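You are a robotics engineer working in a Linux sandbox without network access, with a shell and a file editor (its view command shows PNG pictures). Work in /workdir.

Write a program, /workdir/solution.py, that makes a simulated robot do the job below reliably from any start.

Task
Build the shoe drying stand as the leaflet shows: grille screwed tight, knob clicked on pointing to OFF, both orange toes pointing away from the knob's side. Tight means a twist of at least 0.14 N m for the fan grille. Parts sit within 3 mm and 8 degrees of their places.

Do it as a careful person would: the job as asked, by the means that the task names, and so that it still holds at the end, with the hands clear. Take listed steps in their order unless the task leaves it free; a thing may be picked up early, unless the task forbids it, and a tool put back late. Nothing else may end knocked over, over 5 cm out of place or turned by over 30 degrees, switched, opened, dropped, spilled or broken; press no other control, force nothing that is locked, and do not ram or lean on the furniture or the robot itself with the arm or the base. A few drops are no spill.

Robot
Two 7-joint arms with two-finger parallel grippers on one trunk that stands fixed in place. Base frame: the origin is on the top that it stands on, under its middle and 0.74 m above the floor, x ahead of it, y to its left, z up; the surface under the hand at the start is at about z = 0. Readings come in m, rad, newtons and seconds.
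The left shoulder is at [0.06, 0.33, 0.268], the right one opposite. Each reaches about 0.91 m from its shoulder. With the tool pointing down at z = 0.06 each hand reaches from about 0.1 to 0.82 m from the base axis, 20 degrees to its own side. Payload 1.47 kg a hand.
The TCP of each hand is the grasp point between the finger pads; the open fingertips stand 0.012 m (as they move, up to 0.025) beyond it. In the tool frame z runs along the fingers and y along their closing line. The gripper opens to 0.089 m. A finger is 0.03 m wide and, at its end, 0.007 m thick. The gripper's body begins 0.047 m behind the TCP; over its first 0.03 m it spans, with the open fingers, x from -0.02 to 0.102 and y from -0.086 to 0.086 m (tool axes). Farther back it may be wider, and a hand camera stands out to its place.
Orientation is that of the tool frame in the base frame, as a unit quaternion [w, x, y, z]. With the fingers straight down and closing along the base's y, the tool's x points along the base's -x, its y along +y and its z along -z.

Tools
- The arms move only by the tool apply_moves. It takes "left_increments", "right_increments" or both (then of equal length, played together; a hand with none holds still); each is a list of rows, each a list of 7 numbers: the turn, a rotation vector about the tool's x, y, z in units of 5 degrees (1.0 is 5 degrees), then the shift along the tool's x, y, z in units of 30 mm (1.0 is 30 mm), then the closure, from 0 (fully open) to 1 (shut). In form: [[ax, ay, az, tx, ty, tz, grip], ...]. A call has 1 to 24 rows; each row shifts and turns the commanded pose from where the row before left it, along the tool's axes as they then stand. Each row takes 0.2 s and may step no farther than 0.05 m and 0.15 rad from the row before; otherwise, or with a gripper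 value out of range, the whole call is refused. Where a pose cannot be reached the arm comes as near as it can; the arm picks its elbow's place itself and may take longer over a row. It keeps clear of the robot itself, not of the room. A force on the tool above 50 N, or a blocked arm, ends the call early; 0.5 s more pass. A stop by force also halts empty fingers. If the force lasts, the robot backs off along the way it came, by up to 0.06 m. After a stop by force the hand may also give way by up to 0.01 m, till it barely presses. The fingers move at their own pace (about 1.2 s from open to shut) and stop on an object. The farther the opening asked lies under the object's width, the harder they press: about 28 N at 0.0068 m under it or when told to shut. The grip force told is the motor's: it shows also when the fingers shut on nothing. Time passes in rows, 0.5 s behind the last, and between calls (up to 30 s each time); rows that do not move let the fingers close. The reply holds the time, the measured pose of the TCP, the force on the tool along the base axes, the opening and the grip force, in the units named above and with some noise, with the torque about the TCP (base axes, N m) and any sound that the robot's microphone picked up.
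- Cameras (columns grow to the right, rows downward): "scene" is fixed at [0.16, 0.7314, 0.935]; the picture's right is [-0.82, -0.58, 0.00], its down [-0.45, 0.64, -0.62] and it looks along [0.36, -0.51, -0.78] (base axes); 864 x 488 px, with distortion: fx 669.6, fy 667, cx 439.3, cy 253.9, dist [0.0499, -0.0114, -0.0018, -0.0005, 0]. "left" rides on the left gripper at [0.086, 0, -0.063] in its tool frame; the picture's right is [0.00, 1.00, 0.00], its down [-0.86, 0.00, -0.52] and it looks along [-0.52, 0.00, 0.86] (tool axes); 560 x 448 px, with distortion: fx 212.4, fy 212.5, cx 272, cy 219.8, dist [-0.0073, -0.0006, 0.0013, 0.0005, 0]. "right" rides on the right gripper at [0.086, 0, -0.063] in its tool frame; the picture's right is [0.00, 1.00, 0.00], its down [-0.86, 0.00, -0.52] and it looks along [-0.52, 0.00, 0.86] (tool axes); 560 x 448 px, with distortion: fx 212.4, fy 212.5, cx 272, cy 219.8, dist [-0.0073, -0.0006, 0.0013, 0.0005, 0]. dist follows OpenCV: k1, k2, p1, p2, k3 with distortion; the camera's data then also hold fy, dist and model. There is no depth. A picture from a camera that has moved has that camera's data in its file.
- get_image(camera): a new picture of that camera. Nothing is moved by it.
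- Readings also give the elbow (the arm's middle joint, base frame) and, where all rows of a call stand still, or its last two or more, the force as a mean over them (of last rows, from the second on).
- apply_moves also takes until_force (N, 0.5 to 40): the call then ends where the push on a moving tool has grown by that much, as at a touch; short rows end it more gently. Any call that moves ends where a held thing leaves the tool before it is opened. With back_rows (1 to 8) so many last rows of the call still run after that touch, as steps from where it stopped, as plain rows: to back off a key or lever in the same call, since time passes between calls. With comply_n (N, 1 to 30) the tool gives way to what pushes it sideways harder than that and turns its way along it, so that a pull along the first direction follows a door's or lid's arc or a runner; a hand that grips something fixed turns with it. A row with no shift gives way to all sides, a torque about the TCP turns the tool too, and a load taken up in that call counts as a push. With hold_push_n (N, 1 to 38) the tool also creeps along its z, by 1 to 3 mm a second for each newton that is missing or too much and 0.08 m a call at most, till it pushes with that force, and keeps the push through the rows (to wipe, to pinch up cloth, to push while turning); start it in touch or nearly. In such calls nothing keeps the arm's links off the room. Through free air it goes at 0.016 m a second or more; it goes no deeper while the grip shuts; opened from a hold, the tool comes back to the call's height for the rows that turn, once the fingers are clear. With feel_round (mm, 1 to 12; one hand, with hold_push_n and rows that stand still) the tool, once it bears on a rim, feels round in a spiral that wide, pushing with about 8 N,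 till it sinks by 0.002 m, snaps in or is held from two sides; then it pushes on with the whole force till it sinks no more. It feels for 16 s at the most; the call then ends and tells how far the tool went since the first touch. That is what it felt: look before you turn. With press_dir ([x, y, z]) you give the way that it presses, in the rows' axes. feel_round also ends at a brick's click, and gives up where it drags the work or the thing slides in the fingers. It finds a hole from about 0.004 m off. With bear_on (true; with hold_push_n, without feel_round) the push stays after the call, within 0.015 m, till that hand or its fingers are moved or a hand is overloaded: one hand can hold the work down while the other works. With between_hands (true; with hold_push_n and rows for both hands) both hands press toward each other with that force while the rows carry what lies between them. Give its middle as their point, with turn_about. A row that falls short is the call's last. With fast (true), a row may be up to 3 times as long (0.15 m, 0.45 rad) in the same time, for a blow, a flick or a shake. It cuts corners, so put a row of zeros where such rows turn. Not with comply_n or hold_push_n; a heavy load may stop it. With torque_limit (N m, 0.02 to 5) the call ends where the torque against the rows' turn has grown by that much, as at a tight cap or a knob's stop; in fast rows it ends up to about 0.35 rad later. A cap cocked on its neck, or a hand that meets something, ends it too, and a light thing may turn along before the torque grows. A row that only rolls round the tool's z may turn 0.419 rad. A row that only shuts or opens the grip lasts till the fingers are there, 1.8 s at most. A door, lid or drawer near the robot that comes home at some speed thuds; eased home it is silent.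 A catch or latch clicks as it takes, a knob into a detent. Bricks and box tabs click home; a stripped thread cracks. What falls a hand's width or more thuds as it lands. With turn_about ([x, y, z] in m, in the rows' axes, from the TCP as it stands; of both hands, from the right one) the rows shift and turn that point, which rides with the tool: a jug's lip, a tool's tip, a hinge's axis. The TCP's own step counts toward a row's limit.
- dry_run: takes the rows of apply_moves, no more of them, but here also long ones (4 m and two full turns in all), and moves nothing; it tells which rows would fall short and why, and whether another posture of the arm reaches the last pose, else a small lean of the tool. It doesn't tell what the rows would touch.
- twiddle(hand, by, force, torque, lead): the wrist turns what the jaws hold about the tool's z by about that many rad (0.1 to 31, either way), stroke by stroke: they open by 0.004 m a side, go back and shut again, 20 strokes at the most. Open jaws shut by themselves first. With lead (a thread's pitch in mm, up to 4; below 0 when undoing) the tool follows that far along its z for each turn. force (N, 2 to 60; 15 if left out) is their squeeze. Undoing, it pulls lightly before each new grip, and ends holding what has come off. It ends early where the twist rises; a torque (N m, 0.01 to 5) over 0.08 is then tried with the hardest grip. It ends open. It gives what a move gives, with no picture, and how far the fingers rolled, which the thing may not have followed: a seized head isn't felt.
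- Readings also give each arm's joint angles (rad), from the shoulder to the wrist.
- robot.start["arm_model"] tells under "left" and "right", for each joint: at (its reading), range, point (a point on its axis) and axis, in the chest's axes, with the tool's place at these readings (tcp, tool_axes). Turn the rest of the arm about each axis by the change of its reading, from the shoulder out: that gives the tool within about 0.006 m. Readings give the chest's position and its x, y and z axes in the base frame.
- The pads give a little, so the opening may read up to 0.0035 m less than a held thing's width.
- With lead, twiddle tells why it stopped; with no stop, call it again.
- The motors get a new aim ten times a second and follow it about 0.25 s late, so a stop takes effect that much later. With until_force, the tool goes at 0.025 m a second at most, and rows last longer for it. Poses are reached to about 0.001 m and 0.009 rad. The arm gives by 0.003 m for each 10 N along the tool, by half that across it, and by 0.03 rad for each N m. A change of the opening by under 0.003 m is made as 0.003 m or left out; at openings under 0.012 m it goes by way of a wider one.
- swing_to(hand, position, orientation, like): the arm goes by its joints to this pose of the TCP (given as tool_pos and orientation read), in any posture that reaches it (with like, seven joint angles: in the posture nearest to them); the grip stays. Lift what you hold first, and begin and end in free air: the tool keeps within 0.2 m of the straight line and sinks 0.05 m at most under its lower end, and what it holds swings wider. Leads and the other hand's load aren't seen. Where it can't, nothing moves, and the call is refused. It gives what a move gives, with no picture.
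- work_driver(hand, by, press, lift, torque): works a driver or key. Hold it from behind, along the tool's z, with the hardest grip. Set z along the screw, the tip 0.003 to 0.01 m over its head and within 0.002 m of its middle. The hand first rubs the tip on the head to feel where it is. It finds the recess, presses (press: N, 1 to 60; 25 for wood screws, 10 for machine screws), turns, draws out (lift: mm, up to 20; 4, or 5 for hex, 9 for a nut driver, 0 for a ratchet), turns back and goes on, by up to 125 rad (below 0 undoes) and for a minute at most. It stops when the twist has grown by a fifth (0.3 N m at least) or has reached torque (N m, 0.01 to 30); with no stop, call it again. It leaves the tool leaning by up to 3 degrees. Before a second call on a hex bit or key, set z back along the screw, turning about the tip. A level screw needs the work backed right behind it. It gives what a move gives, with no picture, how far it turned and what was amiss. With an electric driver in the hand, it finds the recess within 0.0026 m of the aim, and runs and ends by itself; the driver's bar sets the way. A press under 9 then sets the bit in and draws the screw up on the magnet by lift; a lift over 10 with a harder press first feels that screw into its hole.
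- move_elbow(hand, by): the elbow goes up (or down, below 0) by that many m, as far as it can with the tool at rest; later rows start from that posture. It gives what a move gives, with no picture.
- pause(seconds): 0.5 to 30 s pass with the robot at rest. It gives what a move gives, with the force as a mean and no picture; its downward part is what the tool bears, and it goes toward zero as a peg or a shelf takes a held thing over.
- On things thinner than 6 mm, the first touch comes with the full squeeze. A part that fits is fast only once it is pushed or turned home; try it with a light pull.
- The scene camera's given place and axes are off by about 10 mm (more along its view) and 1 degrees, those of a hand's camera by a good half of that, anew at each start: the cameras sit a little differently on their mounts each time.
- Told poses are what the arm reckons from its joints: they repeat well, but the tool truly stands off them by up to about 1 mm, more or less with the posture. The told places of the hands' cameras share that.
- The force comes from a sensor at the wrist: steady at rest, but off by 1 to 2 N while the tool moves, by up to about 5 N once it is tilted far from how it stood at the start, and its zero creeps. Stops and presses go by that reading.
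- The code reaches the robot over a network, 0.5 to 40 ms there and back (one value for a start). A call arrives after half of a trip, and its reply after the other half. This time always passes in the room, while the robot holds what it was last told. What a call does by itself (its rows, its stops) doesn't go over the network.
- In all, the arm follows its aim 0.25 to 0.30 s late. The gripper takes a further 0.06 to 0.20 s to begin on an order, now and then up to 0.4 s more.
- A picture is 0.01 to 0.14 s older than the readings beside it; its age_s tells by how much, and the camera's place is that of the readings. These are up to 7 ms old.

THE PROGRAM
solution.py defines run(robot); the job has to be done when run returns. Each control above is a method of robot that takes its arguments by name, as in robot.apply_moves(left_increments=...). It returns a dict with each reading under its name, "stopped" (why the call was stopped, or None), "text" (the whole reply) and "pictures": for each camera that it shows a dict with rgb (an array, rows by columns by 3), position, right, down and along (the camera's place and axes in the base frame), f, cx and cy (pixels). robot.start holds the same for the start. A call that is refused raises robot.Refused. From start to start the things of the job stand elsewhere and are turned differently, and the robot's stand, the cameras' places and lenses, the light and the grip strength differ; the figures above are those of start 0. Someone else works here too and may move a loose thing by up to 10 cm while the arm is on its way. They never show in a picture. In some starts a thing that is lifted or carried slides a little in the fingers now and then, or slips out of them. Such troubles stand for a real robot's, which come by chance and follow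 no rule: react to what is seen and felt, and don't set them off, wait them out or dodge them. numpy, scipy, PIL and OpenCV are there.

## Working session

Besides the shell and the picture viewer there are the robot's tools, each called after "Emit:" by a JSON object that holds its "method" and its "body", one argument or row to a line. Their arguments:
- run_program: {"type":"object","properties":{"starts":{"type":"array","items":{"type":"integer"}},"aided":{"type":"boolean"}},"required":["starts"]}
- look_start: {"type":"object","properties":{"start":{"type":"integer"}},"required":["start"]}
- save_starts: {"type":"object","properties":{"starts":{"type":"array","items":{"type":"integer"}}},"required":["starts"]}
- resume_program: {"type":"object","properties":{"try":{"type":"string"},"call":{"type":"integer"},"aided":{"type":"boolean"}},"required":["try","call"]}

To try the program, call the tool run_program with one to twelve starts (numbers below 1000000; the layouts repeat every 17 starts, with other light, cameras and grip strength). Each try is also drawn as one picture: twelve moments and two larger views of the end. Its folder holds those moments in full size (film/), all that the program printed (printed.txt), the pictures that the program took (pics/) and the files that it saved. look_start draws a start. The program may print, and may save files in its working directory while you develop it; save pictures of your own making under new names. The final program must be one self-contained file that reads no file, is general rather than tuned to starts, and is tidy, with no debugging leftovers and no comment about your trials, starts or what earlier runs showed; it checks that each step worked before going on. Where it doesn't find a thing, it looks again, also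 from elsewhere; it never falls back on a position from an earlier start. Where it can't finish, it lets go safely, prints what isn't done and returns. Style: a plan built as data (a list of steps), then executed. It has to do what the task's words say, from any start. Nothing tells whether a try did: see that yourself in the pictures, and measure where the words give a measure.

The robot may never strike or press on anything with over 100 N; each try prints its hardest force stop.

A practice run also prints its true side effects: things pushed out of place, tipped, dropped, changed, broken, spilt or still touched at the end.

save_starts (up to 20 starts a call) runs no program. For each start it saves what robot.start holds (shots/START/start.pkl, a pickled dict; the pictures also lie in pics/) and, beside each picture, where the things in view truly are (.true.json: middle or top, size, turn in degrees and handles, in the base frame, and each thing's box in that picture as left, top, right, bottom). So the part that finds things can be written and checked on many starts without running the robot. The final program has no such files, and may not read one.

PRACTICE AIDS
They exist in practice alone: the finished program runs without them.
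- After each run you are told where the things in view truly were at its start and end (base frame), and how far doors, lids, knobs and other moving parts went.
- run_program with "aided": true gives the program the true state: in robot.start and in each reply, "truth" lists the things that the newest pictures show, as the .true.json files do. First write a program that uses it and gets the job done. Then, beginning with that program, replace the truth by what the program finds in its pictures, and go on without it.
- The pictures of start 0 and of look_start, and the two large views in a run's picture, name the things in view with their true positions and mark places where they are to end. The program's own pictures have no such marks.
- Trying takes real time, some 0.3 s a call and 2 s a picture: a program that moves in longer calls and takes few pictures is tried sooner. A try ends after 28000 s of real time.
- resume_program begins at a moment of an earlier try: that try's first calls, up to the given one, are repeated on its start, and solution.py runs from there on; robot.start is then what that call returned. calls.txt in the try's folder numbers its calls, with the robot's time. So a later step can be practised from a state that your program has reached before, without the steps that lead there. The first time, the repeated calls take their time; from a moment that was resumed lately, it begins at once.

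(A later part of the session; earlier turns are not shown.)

```bash
cd /workdir && cat src/h_build.py; cat dev/tail.py dev/inject.py dev/build.sh
```

```text
# ---------------------------------------------------------------- the work

IN_FINGERS = np.array([0.0005, 0, 0.01, 0, 0.3, 0])
ASIDE = [(0, 0), (-1.5, 0), (1.5, 0), (0, 1.5), (0, -1.5), (-3, 0), (3, 0)]      # mm, across the tool
TIGHT = 0.22            # N m, with a margin over what the task asks


class Builder(Watcher):
    """The steps of the job. Each does only what is still missing, so that it can be run again after trouble."""

    def __init__(self, robot):
        super().__init__(robot)
        self.planner = Planner(self.arms, self.scene)

    def lower(self, arm, tool):
        """Go down to a pose on which nothing should be touched."""
        arm.follow(arm.leg(arm.here, arm.polar(tool), 0.01), until_force=6)

    def rise(self, arm, height):
        arm.follow(arm.leg(arm.here, arm.within_reach(arm.here, height), 0.02))

    def rehearse(self, hold, move):
        """Make sure by a dry run that the arm gets to the hold, and on to the end of the move."""
        arm, legs, start = hold.arm, [], hold.arm.here
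        for stage, load in [(hold, None), (move, hold)][:2 if move else 1]:
            with self.planner.trying(arm, stage.tool):
                legs += [*self.way(arm, start, stage.hover, load), arm.polar(stage.tool)[None]]
                if not arm.could_follow(legs):
                    raise Trouble(f"the {arm.hand} arm would be in the robot's own way")
            start = arm.within_reach(arm.polar(stage.tool), 0.02)

    def approach(self, hold, move=None):
        """Look at a thing from just above, and go down to it."""
        arm, thing, planned = hold.arm, hold.thing, hold.thing.pose
        self.make_room_for(arm)
        self.rehearse(hold, move)
        with self.planner.trying(arm, hold.tool):
            self.suspect = thing.middle
            self.steer(arm, hold.hover)
            arm.set_opening(hold.opening)
            self.review_near(hold.tool[:3, 3], self.look(arm),
                             aim=self.scene.base if thing in self.scene.seated.values() else thing)
            if thing.upright and not thing.kind.period:
                tool = shift(*(thing.pose - planned)[:3, 3]) @ hold.tool
            else:
                tool = thing.pose @ inverse(planned) @ hold.tool
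            if gap(tool, hold.tool)[0] > 0.008:
                raise Trouble(f"the {thing.kind.name} has moved")
            self.lower(arm, tool)

    def take(self, hold, move=None):
        """Grip a thing and see how it sits between the fingers."""
        arm, thing = hold.arm, hold.thing
        self.approach(hold, move)
        with self.planner.trying(arm, hold.tool):
            arm.set_opening(0)
            if abs(arm.opening - hold.width) > 0.004:
                arm.set_opening(hold.opening)
                raise Trouble(f"the fingers did not shut rightly on the {thing.kind.name}")
        self.hold = hold
        if thing.upright and thing is not self.scene.base:
            squared = inverse(thing.pose) @ arm.pose @ hold.grip
            round_pinch = thing.kind.pinches[0][0] == "round"
            thing.pose = thing.pose @ shift(*squared[:2, 3]) @ turn("z", 0 if round_pinch else heading(squared))
            expected = thing.pose
            fit([thing], [self.look(arm)], self.scene.known(thing), (5, 3, 2),
                doubt=np.array([0.002, 0.002, 0, 0, 0, 0.1 * (thing.kind is KNOB)]))
            thing.pose = blend(expected, thing.pose, 0.5)
            hold.grip = inverse(arm.pose) @ thing.pose

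    def regauge(self, view):
        """See whether the held part has slid in the fingers."""
        hold, arm, part = self.hold, self.hold.arm, self.hold.thing
        part.pose = arm.pose @ hold.grip
        trials = [Thing(part.kind, shift(z=-depth) @ part.pose) for depth in (0, 0.01, 0.02, 0.03)]
        for trial in trials:
            fit([trial], [view], [], (12, 9, 6, 4, 3, 2), pivot=arm.pose @ shift(z=0.014),
                doubt=IN_FINGERS + [0, 0, 0, 0, 0, 0.4 * (part.kind is KNOB)])
        slid = max(trials, key=lambda trial: support(trial, [view], [])[0] - 4 * gap(trial.pose, part.pose)[0])
        before, after = (view.project(apply(thing.pose, part.kind.shape.points))[0] for thing in (part, slid))
        gain = support(slid, [view], [])[0] - support(part, [view], [])[0]
        if np.linalg.norm(after - before, axis=1).mean() > 1.5 and gain > 0.1:
            part.pose, hold.grip = slid.pose, inverse(arm.pose) @ slid.pose

    def carry(self, move):
        """Bring the held part over its goal, and look at both."""
        hold, arm = self.hold, self.hold.arm
        self.rise(arm, 0.02)
        self.steer(arm, move.hover)
        if abs(arm.opening - hold.width) > 0.004:
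            raise Trouble(f"the {hold.thing.kind.name} slipped out")
        view = self.look(arm)
        self.regauge(view)
        with self.planner.trying(arm, move.tool):
            self.review_near(move.goal[:3, 3], view, aim=move.seat and self.scene.base)
        return view

    def let_go(self, opening):
        arm, part = self.hold.arm, self.hold.thing
        part.pose = arm.pose @ self.hold.grip
        arm.set_opening(opening)
        self.hold, self.suspect, self.vouched = None, part.middle, set()
        self.rise(arm, part.top - apply(arm.pose, arm.cloud(opening))[:, 2].min() + HOVER)

    def set_down(self, move):
        """Stand the held part on the table."""
        arm, part = self.hold.arm, self.hold.thing
        turned_over = (self.hold.tool @ self.hold.grip)[2, 2] < 0.98
        self.carry(move)
        if not arm.go(shift(z=0.008) @ move.tool, 0.01, until_force=6)["stopped"]:
            arm.go(shift(z=-0.004) @ move.tool, 0.002, until_force=3)
        self.let_go(self.hold.opening)
        part.pose = shift(*(part.pose - move.goal)[:2, 3]) @ move.goal
        self.suspect = part.middle
        if turned_over:
            self.take_stock()
        else:
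            self.review_near(part.middle, self.look(arm), aim=part)
        self.suspect = None

    def restage(self, part, keep_clear=()):
        """Bring a part to a better place; if it is hemmed in, then a neighbour."""
        room = Thing(ROOM_TO_WORK, shift(*part.middle[:2]))
        distances = {other: np.linalg.norm((other.middle - part.middle)[:2]) for other in self.scene.loose}
        for candidate in sorted((other for other in distances if distances[other] < 0.18), key=distances.get):
            move = self.planner.restaging(candidate, keep_clear if candidate is part else [*keep_clear, room])
            if move:
                self.take(move.hold, move)
                return self.set_down(move)
        raise Trouble(f"there is no way to take the {part.kind.name}")

    def sink(self, arm, tool, seat):
        """Lower the held part into its seat and push it down; tell whether it went in."""
        def height():
            return (arm.pose - tool)[2, 3] / MM

        def on_rim():
            return height() > seat.entry - 3

        for above in (12, 4):
            self.lower(arm, shift(z=(seat.entry + above) * MM) @ tool)
        arm.go(shift(z=(seat.proud - 1) * MM) @ tool, 0.002, until_force=6)
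        if seat is not GRILLE_SEAT:
            if on_rim():
                arm.push(12, 8)
            if on_rim() and not seat.on:
                arm.stand(3, hold_push_n=14, feel_round=4)
            for force in (14, 21):
                if not on_rim() and (force == 14 or height() > seat.proud + 1.5):
                    arm.push(force, 7 + round(max(height(), 0) / 1.5))
        if height() < max(seat.proud + 4, seat.entry - 6):
            return True
        self.rise(arm, (seat.entry + 15 - height()) * MM)
        return False

    def insert(self, move):
        """Bring the held part to its seat and put it in, trying a little aside if it meets the rim."""
        arm, part, seat, scene = self.hold.arm, self.hold.thing, move.seat, self.scene
        view = self.carry(move)
        move.goal = seat.pose(scene.base) @ turn("z", move.angle)
        if seat.on:
            below = scene.seated[seat.on]
            below.pose = seat.on.pose(scene.base)
            fit([below], [view], scene.known(below), (4, 3, 2), doubt=np.array([0.001, 0.001, 0, 0, 0, 0]))
            move.goal[:2, 3] = below.pose[:2, 3]
        for each in self.arms:
            each.sounds = ""
        with self.planner.trying(arm, move.tool):
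            if not any(self.sink(arm, move.tool @ shift(x * MM, y * MM), seat) for x, y in ASIDE):
                raise Trouble(f"the {seat.name} does not go in")
        self.let_go(self.hold.width + (0.006 if seat is FAN_SEAT else 0.012))
        view = self.look(arm)
        self.review([scene.base], [view])
        height = self.gauge(part, seat, [view]) / MM
        if seat.proud + 2.5 < height < seat.entry - 4:
            height = self.press(part, seat) / MM
        if height > seat.proud + 4:
            raise Trouble(f"the {seat.name} does not sit rightly")
        scene.seated[seat], self.suspect = part, None

    def press(self, part, seat):
        """Press a part down with the shut fingertips, ever harder; tell by how much it then stands too high."""
        hold = self.planner.pressing(part)
        arm = hold.arm
        self.approach(hold)
        arm.go(shift(z=-0.012) @ arm.pose, 0.002, until_force=4)
        for force in (22, 30, 38):
            if "snap" not in arm.sounds:
                arm.stand(14, hold_push_n=force, comply_n=4)
        arm.go(shift(z=2 * HOVER) @ arm.pose)
        arm.set_opening(0.05)
        return self.gauge(part, seat, [self.look(arm)])

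    @contextlib.contextmanager
    def gripping(self, part):
        """Hold a part that stays in its seat."""
        holds = self.planner.holds(part, Relief(self.scene.obstacles(part)), plain=True)
        if not holds:
            raise Trouble(f"there is no way to get at the {part.kind.name}")
        hold = holds[0]
        self.take(hold)
        try:
            yield hold.arm
        finally:
            self.hold = None
            hold.arm.set_opening(hold.opening)
        self.rise(hold.arm, 0.04)

    def confirm(self, seat, height):
        """A seated part that was gauged has to be mounted anew if it is no longer in."""
        self.suspect = None
        if height > (seat.proud + 5) * MM:
            self.suspect = self.scene.seated[seat].middle
            self.scene.unseat(seat)
            raise Trouble(f"the {seat.name} does not sit rightly")

    # The steps

    def free_hands(self):
        """After trouble, set down what is still held."""
        if self.hold is None:
            return
        hold, arm, thing = self.hold, self.hold.arm, self.hold.thing
        if thing is self.scene.base or abs(arm.opening - hold.width) > 0.004:
            arm.set_opening(hold.opening)
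            self.hold, thing.lost, self.suspect = None, True, arm.pose[:3, 3]
            return
        thing.pose = arm.pose @ hold.grip
        hold.tool = arm.pose
        obstacles = self.scene.obstacles(thing)
        spots = self.planner.spots(thing, obstacles)
        for rest in thing.kind.rests:
            for _, pose in fit_for([hold], rest):
                for move in self.planner.puttings(hold, pose, spots, Relief(obstacles)):
                    return self.set_down(move)
        raise Trouble(f"there is no place for the {thing.kind.name}")

    def draw_base_near(self):
        base = self.scene.base
        for _ in range(20):
            if GRILLE_SEAT in self.scene.seated or self.planner.seats_in_reach(np.zeros((1, 3)))[0] > 0.008:
                return
            offset, in_lane = self.planner.lane()
            if in_lane:
                self.restage(in_lane[0], [Thing(BASE, shift(*offset * share) @ base.pose) for share in (0.5, 1)])
                continue
            length = np.linalg.norm(offset)
            move = self.planner.dragging(offset * min(length + 0.008, 0.1) / length)
            if move is None:
                raise Trouble("there is no way to draw the base near")
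            self.drag(move)
        raise Trouble("the base is not within reach")

    def drag(self, move):
        arm, base = move.hold.arm, self.scene.base
        offset = (move.goal - base.pose)[:3, 3]
        self.take(move.hold)
        arm.go(shift(*offset) @ arm.pose, 0.006, until_force=35)
        self.scene.move(base, shift(*((arm.pose @ move.hold.grip) - base.pose)[:2, 3]) @ base.pose)
        arm.set_opening(FULL_OPENING)
        self.hold = None
        self.rise(arm, 0.1)
        view = self.look(arm)
        self.scene.move(base, settle(base, [view], self.scene.known(base))[0].pose)
        self.review_near(base.middle, view, aim=base)
        self.suspect = None

    def lay_out(self):
        """Fetch the parts that will be hard to get at once the stand has grown."""
        scene = self.scene
        for part in [] if scene.seated else scene.loose:
            seats = [seat for seat in SEATS if seat.kind is part.kind]
            built = [Thing(seat.kind, seat.pose(scene.base)) for seat in SEATS[:SEATS.index(seats[-1])]]
            move = self.planner.mounting(part, seats[-1:], scene.obstacles(*scene.loose) + built) or (
                self.planner.mounting(part, seats[:-1], scene.obstacles(*scene.loose) + [
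                    thing for thing in built if thing.kind is not part.kind]))
            if move is None or move.hold.cost > 1.5:
                self.restage(part)

    def mount(self, *seats):
        for _ in range(6 * len(seats)):
            waiting = [seat for seat in seats if seat not in self.scene.seated]
            if not waiting:
                return
            parts = [part for part in self.scene.loose if part.kind is waiting[0].kind]
            moves = [self.planner.mounting(part, waiting, self.scene.obstacles(part)) for part in parts]
            if any(moves):
                move = min(filter(None, moves), key=lambda move: move.cost)
                self.take(move.hold, move)
                self.insert(move)
            else:
                self.restage(parts[0])
        raise Trouble(f"the {seats[0].name} can't be brought to its seat")

    def screw_tight(self, seat):
        if seat in self.scene.fastened:
            return
        part = self.scene.seated[seat]
        with self.gripping(part) as arm:
            arm.play([[0, 0, 2, 0, 0, 0, 1]] * 8, hold_push_n=6, comply_n=3, torque_limit=TIGHT)
            replies = (arm.command("twiddle", hand=arm.hand, by=15, force=20, torque=TIGHT, lead=3) for _ in range(2))
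            tight = any("torque" in (reply["stopped"] or "") for reply in replies)
        height = self.gauge(part, seat, [self.look(arm)])
        self.confirm(seat, height)
        if not tight or height > 0.003:
            raise Trouble(f"the {seat.name} is not screwed down")
        self.scene.fastened.add(seat)

    def point_to_off(self, seat):
        part = self.scene.seated[seat]

        def error():
            return heading(inverse(seat.pose(self.scene.base)) @ part.pose)

        for _ in range(4):
            if abs(error()) < 3.5:
                return
            with self.gripping(part) as arm:
                arm.go(part.pose @ turn("z", -error()) @ inverse(part.pose) @ arm.pose, torque_limit=0.3)
                part.pose = part.pose @ turn("z", -error())
            self.confirm(seat, self.gauge(part, seat, [self.look(arm)]))
        raise Trouble(f"the {seat.name} does not point to OFF")

    def click_home(self, seat):
        def clicked():
            return seat in self.scene.fastened or any("snap" in arm.sounds for arm in self.arms)

        if not clicked():
            self.confirm(seat, self.press(self.scene.seated[seat], seat))
        if not clicked():
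            raise Trouble(f"the {seat.name} has not clicked home")
        self.scene.fastened.add(seat)

    def inspect(self):
        """Look at the stand from all round to see that what is only plugged in is still there."""
        scene = self.scene
        views = self.look_at(scene.base.middle, height=0.3)
        self.review([scene.base], views)
        for seat in SEATS[SEATS.index(FILTER_SEAT):]:
            self.confirm(seat, self.gauge(scene.seated[seat], seat, views))

    def stand_clear(self):
        for arm in self.arms:
            self.park(arm)

    def withdraw(self):
        """Give up: set down what is held, if need be right below, and take the hands away."""
        with contextlib.suppress(*self.troubles):
            self.free_hands()
        with contextlib.suppress(*self.troubles):
            if self.hold:
                arm = self.hold.arm
                arm.go(shift(z=-arm.pose[2, 3]) @ arm.pose, until_force=3)
                self.let_go(self.hold.opening)
        for arm in self.arms:
            with contextlib.suppress(*self.troubles):
                self.park(arm)


@dataclass
class Step:
    aim: str
    action: callable
    seats: list = ()


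PLAN = [
    Step("have both hands free", Builder.free_hands),
    Step("find the base and all parts", Builder.take_stock),
    Step("have the base within reach", Builder.draw_base_near),
    Step("lay out the parts that are hard to get at", Builder.lay_out),
    Step("put the fan wheel on its pin", Builder.mount, [FAN_SEAT]),
    Step("set the grille on the housing", Builder.mount, [GRILLE_SEAT]),
    Step("screw the grille tight", Builder.screw_tight, [GRILLE_SEAT]),
    Step("set the knob on its shaft", Builder.mount, [KNOB_SEAT]),
    Step("point the knob to OFF", Builder.point_to_off, [KNOB_SEAT]),
    Step("click the knob on", Builder.click_home, [KNOB_SEAT]),
    Step("see that the knob still points to OFF", Builder.point_to_off, [KNOB_SEAT]),
    Step("put the filter in its slot", Builder.mount, [FILTER_SEAT]),
    Step("put the long ducts on the base", Builder.mount, REAR_SEATS + FRONT_SEATS),
    Step("put the short ducts on the rear long ducts", Builder.mount, SHORT_SEATS),
    Step("put the nozzles on the short ducts, toes away from the knob's side", Builder.mount, NOZZLE_SEATS),
    Step("put the paddles on the front long ducts", Builder.mount, PADDLE_SEATS),
    Step("check the stand", Builder.inspect),
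    Step("take the hands away", Builder.stand_clear),
]
TRIES_PER_STEP = 8


def run(robot):
    builder, setbacks, number = Builder(robot), collections.Counter(), 0
    while number < len(PLAN):
        step = PLAN[number]
        try:
            step.action(builder, *step.seats)
            number += 1
        except builder.troubles as trouble:
            print(f"Trouble at '{step.aim}': {trouble}")
            progress = number, len(builder.scene.seated)
            setbacks[progress] += 1
            if setbacks[progress] >= TRIES_PER_STEP:
                builder.withdraw()
                print("Not done:", "; ".join(step.aim for step in PLAN[number:]))
                return
            number = 0
    print("The stand is built.")


import pickle as _pk, time as _time, traceback as _tb
_run = run
_T = []
def _tr(*a): _T.append(' '.join(str(x) for x in a))
_NAMES={'base':'drying stand base','long duct':'long air duct','short duct':'short air duct','nozzle':'shoe nozzle','paddle':'glove paddle','filter':'odor filter','knob':'timer knob','grille':'fan grille','fan wheel':'fan wheel'}
class _Rec:
    def __init__(s, robot): s.r=robot; s.start=robot.start; s.Refused=robot.Refused; s.log=[]; s.truth=[]; s.pics=0
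    def strip(s,r):
        r=dict(r); r['pictures']={c:{k:v for k,v in p.items() if k!='rgb'} for c,p in r.get('pictures',{}).items()}; return r
    def __getattr__(s, name):
        f=getattr(s.r,name)
        def call(**kw):
            try: r=f(**kw)
            except s.r.Refused as e: s.log.append((name,kw,str(e))); _tr('  REFUSED',name,e); raise
            s.log.append((name,kw,s.strip(r)))
            if name=='get_image': s.truth=r.get('truth',[]); s.pics+=1
            h=kw.get('hand') or ('left' if 'left_increments' in kw else 'right')
            opts={k:v for k,v in kw.items() if not k.endswith('increments') and k not in('hand','position','orientation','like')}
            extra=[l[:130].replace('the force on the tool changed by as much as was asked; the commanded pose now','force').split(' lies ')[0].split('hand): ')[-1].replace('tool went since the first touch','went').split('; the comm')[0] for l in r['text'].split('\n') if l and not l.startswith(('clock','left_','right_','chest','truth','left joints','right joints','every row','hardest press','stops so far'))]
            if name=='dry_run':
                if extra: _tr('    dry',*extra[:1])
            elif name!='get_image' and (extra or set(opts)-{'until_force'}) and (extra or opts.get('hold_push_n')!=1):
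                _tr(f"    #{len(s.log)} {h[0]} {opts} z={r[h+'_tool_pos'][2]} F={r[h+'_ft_force']} M={r[h+'_torque']} w={r[h+'_opening']}",*extra)
            return r
        return call
def _err(th):
    c=[t for t in _rec.truth if t['name']==_NAMES.get(th.kind.name)]
    if not c: return ''
    P=apply(th.pose,np.vstack(th.kind.shape.solids)); L=np.vstack(th.kind.shape.solids); m=apply(th.pose,(L.min(0)+L.max(0))/2)
    t=min(c,key=lambda t:np.linalg.norm(np.array(t['centre'])-m))
    return f"err={((m-t['centre'])*1000).round(1)} yaw={round(wrap(heading(th.pose)-t['yaw'],th.kind.period),1) if th.kind.period else 0} tilt={t.get('tilt')}"
def _hook(cls,name,before=None,after=None):
    f=getattr(cls,name)
    def g(s,*a,**k):
        if before: before(s,*a)
        r=f(s,*a,**k)
        if after: after(s,r,*a)
        return r
    setattr(cls,name,g)
_support=support
def support(thing,views,blockers):
    r=_support(thing,views,blockers); import sys
    c=sys._getframe(1).f_code.co_name; c=sys._getframe(2).f_code.co_name if c=='<listcomp>' else c
    if c=='review' and (r[0]>.36 or r[1]<50 or thing.pose[2,3]>.04): pass
    elif c in('review','carry') : _tr(f"      {c} {thing.kind.name} p{_rec.pics} n{len(views)} {r[0]:.2f}/{r[1]}",_err(thing))
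    return r
_hook(Builder,'take',lambda s,h,*a:_tr(f"TAKE #{len(_rec.log)} t={h.arm.readings['clock']} {h.thing.kind.name} {h.arm.hand} {h.arm.polar(h.tool).round(2)} cost {h.cost:.1f}"),lambda s,r,h,*a:_tr('    held',f"p{_rec.pics} w={h.arm.opening}",_err(h.thing),'grip',(h.grip[:3,3]*1000).round(1)))
_hook(Builder,'regauge',lambda s,v:_G.append(s.hold.grip),lambda s,r,v:_tr(f"    regauge p{_rec.pics} sup={_support(s.hold.thing,[v],[])[0]:.2f}",'SLID %s'%np.round(to_step(s.hold.grip@inverse(_G[-1]))*[1e3,1e3,1e3,57,57,57],1) if s.hold.grip is not _G[-1] else '',_err(s.hold.thing)))
_G=[]
_hook(Builder,'insert',lambda s,m:_tr(f"  INSERT {m.seat.name} {m.hold.arm.polar(m.tool).round(2)} home z={m.tool[2,3]:.4f}"))
_hook(Builder,'set_down',lambda s,m:_tr(f"  SETDOWN {m.hold.arm.polar(m.tool).round(2)}"))
_hook(Watcher,'gauge',None,lambda s,r,p,seat,v:_tr(f"    gauge {seat.name} p{_rec.pics} {r*1000:.1f} sup={_support(p,v,s.scene.known(p))[0]:.2f}",_err(p)))
_hook(Watcher,'look_at',lambda s,p,*a:_tr('LOOK AT',np.round(p,2)))
_hook(Arm,'swing',lambda s,p:_tr('  SWING',s.hand,s.joints),lambda s,r,p:_tr('     ->',s.joints,s.here.round(2)))
_hook(Builder,'press',lambda s,p,seat:_tr('  PRESS',seat.name))
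_hook(Watcher,'survey',lambda s:_tr('SURVEY'))
_init=Trouble.__init__
def _i(s,*a): _tr('!!! TROUBLE',f'#{len(_rec.log)} p{_rec.pics}',*a); _init(s,*a)
Trouble.__init__=_i
_B=[]
_hook(Builder,'__init__',lambda s,r:_B.append(s))
def _check(robot):
    T=robot.get_image(camera='scene')['truth']; b=[t for t in T if t['name']==_NAMES['base']][0]
    B=shift(*b['centre'][:2])@turn('z',b['yaw']); out=[]; worst=0; wy=0
    for seat in SEATS:
        L=np.vstack(seat.kind.shape.solids); m=np.array(seat.place)*MM+(L.min(0)+L.max(0))/2
        c=[t for t in T if t['name']==_NAMES[seat.kind.name]]
        if not c: out.append(seat.name+' unseen'); continue
        t=min(c,key=lambda t:np.linalg.norm(apply(inverse(B),t['centre'])-m)); e=(apply(inverse(B),t['centre'])-m)*1000
        y=wrap(t['yaw']-b['yaw'],seat.kind.period) if seat.kind.period else 0
        worst=max(worst,np.linalg.norm(e)); wy=max(wy,abs(y),t.get('tilt') or 0)
        if np.linalg.norm(e)>2.2 or abs(y)>3 or (t.get('tilt') or 0)>2: out.append(f"{seat.name} {e.round(1)} yaw {y:.0f} tilt {t.get('tilt')}")
    print(f'CHECK worst {worst:.1f} mm {wy:.0f} deg',*out,sep='; ')
def run(robot):
    global _rec
    np.set_printoptions(suppress=True,linewidth=200)
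    _rec=_Rec(robot); t=_time.process_time()
    try: _run(_rec)
    except Exception: print(_tb.format_exc()[-900:]); _tr(_tb.format_exc())
    finally:
        if 'truth' in robot.start: _check(robot)
        for l in [l for n,k,r in _rec.log if isinstance(r,dict) for l in r['text'].split('\n') if 'hardest press' in l][-1:]: print(l)
        _el=[r[h+'_elbow'][2] for n,k,r in _rec.log if isinstance(r,dict) for h in HANDS if h+'_elbow' in r]
        print(f'elbow {min(_el):.2f} t={[r["clock"] for n,k,r in _rec.log if isinstance(r,dict) and "clock" in r][-1]:.0f}',end=' ')
        print(f'cpu {_time.process_time()-t:.0f}s calls {len(_rec.log)} pics {_rec.pics}')
        _pk.dump((_rec.strip(robot.start),_rec.log),open('rec.pkl','wb')); _pk.dump({a.hand:(c.correction,c.table_colour) for a,c in _B[0].cameras.items()},open('cams.pkl','wb')); open('trace.txt','w').write('\n'.join(_T)+'\n')


# practice only: open the fingers somewhere on the way
import os as _os
_rng=None; _left=[DROPS]
_follow=Arm.follow; _carry=Builder.carry; _plan={}
def _carry2(s,move):
    global _rng
    if _rng is None: _rng=np.random.default_rng(int(abs(s.scene.base.pose[0,3])*1e6)+SEED)
    _plan.clear()
    if move.seat and _left[0]>0 and _rng.random()<CHANCE and (KINDS is None or move.seat.kind.name in KINDS):
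        _plan.update(b=s,arm=move.hold.arm,near=_rng.uniform(*NEAR),skip=_rng.integers(0,3),move=move)
    try: return _carry(s,move)
    finally: _plan.clear()
def _follow2(s,waypoints,**o):
    if _plan and _plan['arm'] is s and len(waypoints)>2 and np.ptp(s.poses(waypoints)[:,:2,3],axis=0).max()>.03:
        P=s.poses(waypoints); k=np.flatnonzero(beside(_plan['b'].scene.base.pose,P[:,:3,3])<=max(_plan['near'],0))
        if len(k):
            k=min(k[0]+(_plan['skip'] if _plan['near']<=0 else 0),len(P)-1,20); rows=s.rows(list(P[:k+1])); w=_plan['move'].hold.width
            c=float(1-(w+.008)/FULL_OPENING)
            for r in rows[-2:]: r[6]=c
            s.play(rows+[[0.]*6+[c]]); s.stand(1); _left[0]-=1
            _tr('### DROP',_plan['move'].seat.name,'at',apply(inverse(_plan['b'].scene.base.pose),s.pose[:3,3]).round(3)); print('drop',_plan['move'].seat.name,end=': '); _plan.clear()
            raise Trouble('injected')
    return _follow(s,waypoints,**o)
Builder.carry=_carry2; Arm.follow=_follow2
_update=Watcher.update; _U=[]
def _update2(s,views):
    sc=s.scene; before=[(t.kind.name,t.pose,t.lost) for t in sc.things]; seated=[(SEATS.index(k),sc.things.index(p)) for k,p in sc.seated.items()]
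    _update(s,views)
    _U.append(dict(before=before,seated=seated,after=[(t.pose,t.lost) for t in sc.things],pics=list(range(_rec.pics-len(views)+1,_rec.pics+1)),table=np.packbits(sc.table)))
    _pk.dump(_U,open('updates.pkl','wb'))
    for t,(n,p,l) in zip(sc.things,before):
        if t.lost: _tr(f'   U{len(_U)-1} still lost',n)
        elif l or gap(p,t.pose)[0]>.004: _tr(f'   U{len(_U)-1} found',n,'in base',apply(inverse(sc.base.pose),t.middle).round(3),'tilt',round(np.degrees(np.arccos(np.clip(t.pose[2,2],-1,1)))),f'sup {_support(t,best_views(t,views,sc.known(t),4),sc.known(t))[0]:.2f}',_err(t))
Watcher.update=_update2
#!/bin/bash
# build.sh | build.sh final | build.sh inject "DROPS=3;CHANCE=.4;NEAR=(-.05,.05);KINDS=None;SEED=0"
cd /workdir
if [ "$1" = final ]; then cat src/*.py > solution.py
elif [ "$1" = inject ]; then (cat src/*.py dev/tail.py; echo "$2"; cat dev/inject.py) > solution.py
else cat src/*.py dev/tail.py $1 > solution.py; fi
python -m py_compile solution.py && rm -rf __pycache__ && wc -l solution.py
```

```bash
cd /workdir && dev/build.sh
```

```text
2136 solution.py
```

Emit:
{"method": "run_program", "body": {
  "starts": [5,11,12,13,14,15,16,9],
  "aided": true
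}}

```text
start 5: the program ran to its end; ended at 711 s after 467 calls; force stops 0; side effects: none; picture: runs/021_start5/film.png
truly, at the start (base frame, m): drying stand base middle [0.587, 0.062, 0.039], turned -89.0 degrees; long air duct middle [0.727, 0.343, 0.048], turned 166.0 degrees; long air duct middle [0.726, -0.099, 0.048], turned -117.0 degrees; long air duct middle [0.733, 0.075, 0.048], turned -47.0 degrees; long air duct middle [0.451, -0.126, 0.048], turned -4.0 degrees; short air duct middle [0.408, 0.435, 0.036], turned 138.0 degrees; shoe nozzle middle [0.439, -0.028, 0.029], turned 53.0 degrees; glove paddle middle [0.536, 0.289, 0.04], turned -155.0 degrees; short air duct middle [0.766, -0.376, 0.036], turned 62.0 degrees; shoe nozzle middle [0.757, -0.209, 0.029], turned -60.0 degrees; glove paddle middle [0.505, -0.273, 0.04], turned -45.0 degrees; fan wheel middle [0.402, 0.253, 0.017], turned 22.0 degrees; odor filter middle [0.303, -0.022, 0.023], turned -45.0 degrees; fan grille middle [0.43, -0.192, 0.011], turned 88.0 degrees; timer knob middle [0.416, 0.141, 0.009], turned -173.0 degrees
truly, at the end (base frame, m): drying stand base middle [0.575, 0.035, 0.039], turned -86.0 degrees; long air duct middle [0.617, 0.099, 0.1], turned 93.0 degrees; long air duct middle [0.624, -0.025, 0.1], turned -177.0 degrees; long air duct middle [0.527, 0.162, 0.1], turned 4.0 degrees; long air duct middle [0.543, -0.097, 0.1], turned 4.0 degrees; short air duct middle [0.617, 0.099, 0.168], turned 93.0 degrees; shoe nozzle middle [0.631, 0.101, 0.216], turned -87.0 degrees; glove paddle middle [0.527, 0.162, 0.172], turned 94.0 degrees; short air duct middle [0.624, -0.024, 0.168], turned 93.0 degrees; shoe nozzle middle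 [0.638, -0.023, 0.216], turned -87.0 degrees; glove paddle middle [0.542, -0.097, 0.172], turned 94.0 degrees; fan wheel middle [0.543, 0.033, 0.069], turned 24.0 degrees; odor filter middle [0.535, 0.104, 0.075], turned -86.0 degrees; fan grille middle [0.543, 0.033, 0.082], turned 142.0 degrees; timer knob middle [0.534, -0.038, 0.061], turned -88.0 degrees
The stand is built.
CHECK worst 2.2 mm 2 deg; paddle [-0.6 -2.1 -0. ] yaw 0 tilt 0
elbow 0.36 t=711 cpu 26s calls 466 pics 92

start 11: the program ran to its end; ended at 805 s after 523 calls; force stops 0; side effects: none; picture: runs/021_start11/film.png
truly, at the start (base frame, m): drying stand base middle [0.752, -0.074, 0.039], turned -2.0 degrees; long air duct middle [0.533, 0.141, 0.048], turned -39.0 degrees; long air duct middle [0.788, -0.252, 0.048], turned 156.0 degrees; long air duct middle [0.458, 0.142, 0.048], turned -54.0 degrees; long air duct middle [0.315, -0.299, 0.048], turned -63.0 degrees; short air duct middle [0.344, 0.168, 0.036], turned 113.0 degrees; shoe nozzle middle [0.583, 0.067, 0.029], turned 65.0 degrees; glove paddle middle [0.499, 0.314, 0.04], turned 83.0 degrees; short air duct middle [0.718, -0.232, 0.036], turned 26.0 degrees; shoe nozzle middle [0.348, -0.028, 0.029], turned 35.0 degrees; glove paddle middle [0.624, -0.352, 0.04], turned 35.0 degrees; fan wheel middle [0.59, 0.258, 0.017], turned -67.0 degrees; odor filter middle [0.313, -0.157, 0.023], turned -173.0 degrees; fan grille middle [0.45, -0.047, 0.011], turned -23.0 degrees; timer knob middle [0.618, -0.233, 0.009], turned 124.0 degrees
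truly, at the end (base frame, m): drying stand base middle [0.566, -0.097, 0.039], turned -9.0 degrees; long air duct middle [0.512, -0.041, 0.1], turned -9.0 degrees; long air duct middle [0.432, -0.116, 0.1], turned 172.0 degrees; long air duct middle [0.634, -0.061, 0.1], turned -99.0 degrees; long air duct middle [0.688, -0.156, 0.1], turned -99.0 degrees; short air duct middle [0.512, -0.042, 0.168], turned 171.0 degrees; shoe nozzle middle [0.513, -0.027, 0.216], turned -9.0 degrees; glove paddle middle [0.688, -0.157, 0.172], turned -9.0 degrees; short air duct middle [0.634, -0.06, 0.168], turned -9.0 degrees; shoe nozzle middle [0.636, -0.046, 0.216], turned -9.0 degrees; glove paddle middle [0.431, -0.116, 0.172], turned -8.0 degrees; odor filter middle [0.489, -0.121, 0.075], turned 171.0 degrees; fan grille middle [0.561, -0.128, 0.082], turned -76.0 degrees; timer knob middle [0.628, -0.152, 0.061], turned -8.0 degrees
The stand is built.
CHECK worst 1.5 mm 1 deg
elbow 0.38 t=805 cpu 33s calls 522 pics 101

start 12: the program ran to its end; ended at 864 s after 566 calls; force stops 0; side effects: none; picture: runs/021_start12/film.png
truly, at the start (base frame, m): drying stand base middle [0.722, -0.148, 0.039], turned 179.0 degrees; long air duct middle [0.541, 0.109, 0.048], turned 99.0 degrees; long air duct middle [0.361, -0.062, 0.048], turned 72.0 degrees; long air duct middle [0.638, 0.206, 0.048], turned 24.0 degrees; long air duct middle [0.78, -0.309, 0.048], turned -94.0 degrees; short air duct middle [0.283, 0.082, 0.036], turned -40.0 degrees; shoe nozzle middle [0.753, 0.378, 0.029], turned -162.0 degrees; glove paddle middle [0.633, 0.3, 0.04], turned 95.0 degrees; short air duct middle [0.489, -0.188, 0.036], turned -55.0 degrees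; shoe nozzle middle [0.459, -0.338, 0.029], turned -122.0 degrees; glove paddle middle [0.271, -0.184, 0.04], turned -96.0 degrees; fan wheel middle [0.479, 0.101, 0.017], turned 81.0 degrees; odor filter middle [0.396, -0.207, 0.023], turned 78.0 degrees; fan grille middle [0.549, 0.01, 0.011], turned 102.0 degrees; timer knob middle [0.46, -0.069, 0.009], turned 110.0 degrees
truly, at the end (base frame, m): drying stand base middle [0.563, -0.188, 0.039], turned -175.0 degrees; long air duct middle [0.629, -0.228, 0.1], turned 95.0 degrees; long air duct middle [0.43, -0.159, 0.1], turned 5.0 degrees; long air duct middle [0.689, -0.137, 0.1], turned -85.0 degrees; long air duct middle [0.505, -0.239, 0.1], turned -85.0 degrees; short air duct middle [0.629, -0.228, 0.168], turned -85.0 degrees; shoe nozzle middle [0.629, -0.242, 0.216], turned -175.0 degrees; glove paddle middle [0.689, -0.138, 0.172], turned -175.0 degrees; short air duct middle [0.505, -0.24, 0.168], turned -85.0 degrees; shoe nozzle middle [0.506, -0.254, 0.216], turned -175.0 degrees; glove paddle middle [0.43, -0.16, 0.172], turned -175.0 degrees; fan wheel middle [0.561, -0.156, 0.069], turned -47.0 degrees; odor filter middle [0.632, -0.146, 0.075], turned -174.0 degrees; fan grille middle [0.561, -0.156, 0.082], turned 69.0 degrees; timer knob middle [0.49, -0.149, 0.061], turned -177.0 degrees
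The stand is built.
CHECK worst 1.2 mm 2 deg
elbow 0.36 t=864 cpu 36s calls 565 pics 111

start 13: the program ran to its end; ended at 906 s after 556 calls; force stops 0; side effects: none; picture: runs/021_start13/film.png
truly, at the start (base frame, m): drying stand base middle [0.683, -0.03, 0.039], turned -92.0 degrees; long air duct middle [0.853, 0.047, 0.048], turned -122.0 degrees; long air duct middle [0.847, -0.116, 0.048], turned -86.0 degrees; long air duct middle [0.584, 0.355, 0.048], turned 66.0 degrees; long air duct middle [0.844, -0.195, 0.048], turned 136.0 degrees; short air duct middle [0.523, 0.075, 0.036], turned 23.0 degrees; shoe nozzle middle [0.735, 0.375, 0.029], turned -170.0 degrees; glove paddle middle [0.717, 0.229, 0.04], turned -79.0 degrees; short air duct middle [0.918, -0.173, 0.036], turned -106.0 degrees; shoe nozzle middle [0.703, -0.36, 0.029], turned 170.0 degrees; glove paddle middle [0.623, -0.488, 0.04], turned -117.0 degrees; fan wheel middle [0.637, 0.275, 0.017], turned -61.0 degrees; odor filter middle [0.702, -0.262, 0.023], turned 106.0 degrees; fan grille middle [0.542, -0.008, 0.011], turned 160.0 degrees; timer knob middle [0.571, -0.253, 0.009], turned -57.0 degrees
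truly, at the end (base frame, m): drying stand base middle [0.598, -0.003, 0.039], turned -96.0 degrees; long air duct middle [0.572, 0.13, 0.1], turned -96.0 degrees; long air duct middle [0.545, -0.128, 0.1], turned -96.0 degrees; long air duct middle [0.65, 0.054, 0.1], turned 84.0 degrees; long air duct middle [0.638, -0.07, 0.1], turned 84.0 degrees; short air duct middle [0.65, 0.054, 0.168], turned 84.0 degrees; shoe nozzle middle [0.664, 0.053, 0.216], turned -96.0 degrees; glove paddle middle [0.572, 0.13, 0.172], turned -96.0 degrees; short air duct middle [0.637, -0.07, 0.168], turned -96.0 degrees; shoe nozzle middle [0.651, -0.072, 0.216], turned -96.0 degrees; glove paddle middle [0.544, -0.128, 0.172], turned -96.0 degrees; fan wheel middle [0.566, 0.0, 0.069], turned -14.0 degrees; odor filter middle [0.57, 0.072, 0.075], turned 84.0 degrees; fan grille middle [0.567, 0.0, 0.082], turned 70.0 degrees; timer knob middle [0.546, -0.068, 0.061], turned -92.0 degrees
Trouble at 'lay out the parts that are hard to get at': the fingers did not shut rightly on the short duct
The stand is built.
CHECK worst 1.1 mm 4 deg; knob [ 0.1  0.1 -0. ] yaw 4 tilt 0
elbow 0.24 t=906 cpu 63s calls 555 pics 110

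start 14: the program ran to its end; ended at 1335 s after 779 calls; force stops 0; side effects: none; picture: runs/021_start14/film.png
truly, at the start (base frame, m): drying stand base middle [0.693, -0.014, 0.039], turned -89.0 degrees; long air duct middle [0.664, 0.238, 0.048], turned 53.0 degrees; long air duct middle [0.57, -0.436, 0.048], turned 42.0 degrees; long air duct middle [0.716, 0.327, 0.048], turned 65.0 degrees; long air duct middle [0.695, -0.226, 0.048], turned 139.0 degrees; short air duct middle [0.558, 0.354, 0.036], turned -49.0 degrees; shoe nozzle middle [0.552, -0.154, 0.029], turned -165.0 degrees; glove paddle middle [0.518, 0.18, 0.04], turned 152.0 degrees; short air duct middle [0.496, -0.348, 0.036], turned 59.0 degrees; shoe nozzle middle [0.835, -0.051, 0.029], turned -29.0 degrees; glove paddle middle [0.479, -0.222, 0.04], turned 69.0 degrees; fan wheel middle [0.543, 0.285, 0.017], turned 87.0 degrees; odor filter middle [0.578, 0.19, 0.023], turned -17.0 degrees; fan grille middle [0.476, 0.073, 0.011], turned -20.0 degrees; timer knob middle [0.568, 0.041, 0.009], turned 121.0 degrees
truly, at the end (base frame, m): drying stand base middle [0.578, -0.024, 0.039], turned -93.0 degrees; long air duct middle [0.544, 0.108, 0.1], turned 87.0 degrees; long air duct middle [0.531, -0.152, 0.1], turned 87.0 degrees; long air duct middle [0.627, 0.035, 0.1], turned -3.0 degrees; long air duct middle [0.62, -0.089, 0.1], turned 87.0 degrees; short air duct middle [0.627, 0.035, 0.168], turned -92.0 degrees; shoe nozzle middle [0.641, 0.035, 0.216], turned -92.0 degrees; glove paddle middle [0.544, 0.107, 0.172], turned 87.0 degrees; short air duct middle [0.62, -0.089, 0.168], turned 86.0 degrees; shoe nozzle middle [0.634, -0.09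, 0.216], turned -94.0 degrees; glove paddle middle [0.531, -0.152, 0.172], turned -94.0 degrees; fan wheel middle [0.546, -0.022, 0.069], turned 132.0 degrees; odor filter middle [0.545, 0.049, 0.075], turned -93.0 degrees; fan grille middle [0.546, -0.023, 0.082], turned 116.0 degrees; timer knob middle [0.529, -0.092, 0.061], turned -92.0 degrees
Trouble at 'set the grille on the housing': the grille does not sit rightly
Trouble at 'set the grille on the housing': the grille is not where it was
Trouble at 'set the grille on the housing': the grille can't be brought to its seat
The stand is built.
CHECK worst 1.3 mm 1 deg
elbow 0.31 t=1335 cpu 111s calls 778 pics 155

start 15: the program ran to its end; ended at 750 s after 474 calls; force stops 0; side effects: none; picture: runs/021_start15/film.png
truly, at the start (base frame, m): drying stand base middle [0.631, -0.01, 0.039], turned -9.0 degrees; long air duct middle [0.555, 0.38, 0.048], turned -7.0 degrees; long air duct middle [0.295, -0.01, 0.048], turned -55.0 degrees; long air duct middle [0.44, 0.375, 0.048], turned -81.0 degrees; long air duct middle [0.569, -0.162, 0.048], turned 133.0 degrees; short air duct middle [0.414, 0.095, 0.036], turned -172.0 degrees; shoe nozzle middle [0.379, 0.289, 0.029], turned -147.0 degrees; glove paddle middle [0.231, 0.062, 0.04], turned -85.0 degrees; short air duct middle [0.777, -0.161, 0.036], turned 143.0 degrees; shoe nozzle middle [0.341, -0.34, 0.029], turned 85.0 degrees; glove paddle middle [0.337, -0.105, 0.04], turned -173.0 degrees; fan wheel middle [0.396, 0.191, 0.017], turned 1.0 degrees; odor filter middle [0.682, -0.184, 0.023], turned 55.0 degrees; fan grille middle [0.523, 0.191, 0.011], turned -68.0 degrees; timer knob middle [0.418, -0.037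, 0.009], turned 130.0 degrees
truly, at the end (base frame, m): drying stand base middle [0.552, -0.019, 0.039], turned -19.0 degrees; long air duct middle [0.415, -0.015, 0.1], turned -18.0 degrees; long air duct middle [0.507, 0.044, 0.1], turned -19.0 degrees; long air duct middle [0.625, 0.005, 0.1], turned -109.0 degrees; long air duct middle [0.661, -0.098, 0.1], turned 71.0 degrees; short air duct middle [0.507, 0.044, 0.168], turned -109.0 degrees; shoe nozzle middle [0.511, 0.058, 0.216], turned -18.0 degrees; glove paddle middle [0.415, -0.015, 0.172], turned -18.0 degrees; short air duct middle [0.625, 0.005, 0.168], turned 161.0 degrees; shoe nozzle middle [0.629, 0.018, 0.216], turned -19.0 degrees; glove paddle middle [0.661, -0.098, 0.172], turned 161.0 degrees; fan wheel middle [0.541, -0.049, 0.069], turned -11.0 degrees; odor filter middle [0.472, -0.03, 0.075], turned 161.0 degrees; fan grille middle [0.541, -0.049, 0.082], turned -79.0 degrees; timer knob middle [0.603, -0.084, 0.061], turned -20.0 degrees
The stand is built.
CHECK worst 2.0 mm 1 deg
elbow 0.38 t=750 cpu 29s calls 473 pics 93

start 16: the program ran to its end; ended at 1003 s after 596 calls; force stops 0; side effects: none; picture: runs/021_start16/film.png
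truly, at the start (base frame, m): drying stand base middle [0.695, 0.06, 0.039], turned -90.0 degrees; long air duct middle [0.549, 0.146, 0.048], turned -49.0 degrees; long air duct middle [0.555, -0.22, 0.048], turned 64.0 degrees; long air duct middle [0.67, 0.303, 0.048], turned 46.0 degrees; long air duct middle [0.893, -0.075, 0.048], turned -24.0 degrees; short air duct middle [0.602, 0.441, 0.036], turned 3.0 degrees; shoe nozzle middle [0.672, 0.451, 0.029], turned 29.0 degrees; glove paddle middle [0.769, 0.348, 0.04], turned 0.0 degrees; short air duct middle [0.746, -0.229, 0.036], turned 42.0 degrees; shoe nozzle middle [0.614, -0.331, 0.029], turned 135.0 degrees; glove paddle middle [0.872, -0.185, 0.04], turned 104.0 degrees; fan wheel middle [0.406, 0.14, 0.017], turned -95.0 degrees; odor filter middle [0.789, 0.273, 0.023], turned -122.0 degrees; fan grille middle [0.556, -0.142, 0.011], turned 70.0 degrees; timer knob middle [0.572, 0.046, 0.009], turned 58.0 degrees
truly, at the end (base frame, m): drying stand base middle [0.574, 0.084, 0.039], turned -88.0 degrees; long air duct middle [0.529, 0.213, 0.1], turned 3.0 degrees; long air duct middle [0.622, 0.024, 0.1], turned 92.0 degrees; long air duct middle [0.618, 0.148, 0.1], turned 2.0 degrees; long air duct middle [0.539, -0.047, 0.1], turned 3.0 degrees; short air duct middle [0.618, 0.148, 0.168], turned 2.0 degrees; shoe nozzle middle [0.632, 0.149, 0.216], turned -88.0 degrees; glove paddle middle [0.529, 0.213, 0.172], turned -88.0 degrees; short air duct middle [0.622, 0.023, 0.168], turned 2.0 degrees; shoe nozzle middle [0.636, 0.024, 0.216], turned -88.0 degrees; glove paddle middle [0.538, -0.047, 0.172], turned 93.0 degrees; fan wheel middle [0.542, 0.084, 0.069], turned -41.0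 degrees; odor filter middle [0.535, 0.155, 0.075], turned -88.0 degrees; fan grille middle [0.542, 0.083, 0.082], turned 3.0 degrees; timer knob middle [0.532, 0.013, 0.061], turned -87.0 degrees
Trouble at 'lay out the parts that are hard to get at': the left arm stopped in row 2 (left hand): the held thing left the tool
Trouble at 'set the grille on the housing': the grille is not where it was
The stand is built.
CHECK worst 1.1 mm 1 deg
elbow 0.29 t=1003 cpu 47s calls 595 pics 118

start 9: the program ran to its end; ended at 652 s after 428 calls; force stops 0; side effects: none; picture: runs/021_start9/film.png
truly, at the start (base frame, m): drying stand base middle [0.541, -0.04, 0.039], turned -88.0 degrees; long air duct middle [0.386, -0.067, 0.048], turned 64.0 degrees; long air duct middle [0.681, -0.157, 0.048], turned 25.0 degrees; long air duct middle [0.524, 0.359, 0.048], turned -80.0 degrees; long air duct middle [0.516, -0.452, 0.048], turned 28.0 degrees; short air duct middle [0.348, 0.142, 0.036], turned -9.0 degrees; shoe nozzle middle [0.649, 0.181, 0.029], turned -84.0 degrees; glove paddle middle [0.544, 0.199, 0.04], turned -125.0 degrees; short air duct middle [0.465, -0.3, 0.036], turned 12.0 degrees; shoe nozzle middle [0.694, -0.316, 0.029], turned -69.0 degrees; glove paddle middle [0.433, -0.437, 0.04], turned -31.0 degrees; fan wheel middle [0.4, 0.067, 0.017], turned 13.0 degrees; odor filter middle [0.429, -0.221, 0.023], turned 6.0 degrees; fan grille middle [0.709, -0.024, 0.011], turned 65.0 degrees; timer knob middle [0.346, -0.147, 0.009], turned -126.0 degrees
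truly, at the end (base frame, m): drying stand base middle [0.542, -0.039, 0.039], turned -88.0 degrees; long air duct middle [0.506, -0.171, 0.1], turned 2.0 degrees; long air duct middle [0.585, 0.024, 0.1], turned 2.0 degrees; long air duct middle [0.497, 0.089, 0.1], turned -88.0 degrees; long air duct middle [0.59, -0.1, 0.1], turned 2.0 degrees; short air duct middle [0.585, 0.024, 0.168], turned 92.0 degrees; glove paddle middle [0.506, -0.17, 0.172], turned 92.0 degrees; short air duct middle [0.589, -0.1, 0.168], turned 2.0 degrees; shoe nozzle middle [0.603, -0.1, 0.216], turned -88.0 degrees; glove paddle middle [0.497, 0.088, 0.172], turned 92.0 degrees; fan wheel middle [0.51, -0.04, 0.069], turned 13.0 degrees; odor filter middle [0.504, 0.031, 0.075], turned -88.0 degrees; fan grille middle [0.51, -0.041, 0.082], turned 72.0 degrees; timer knob middle [0.499, -0.111, 0.061], turned -88.0 degrees
The stand is built.
CHECK worst 1.8 mm 1 deg
elbow 0.39 t=652 cpu 22s calls 427 pics 83
```

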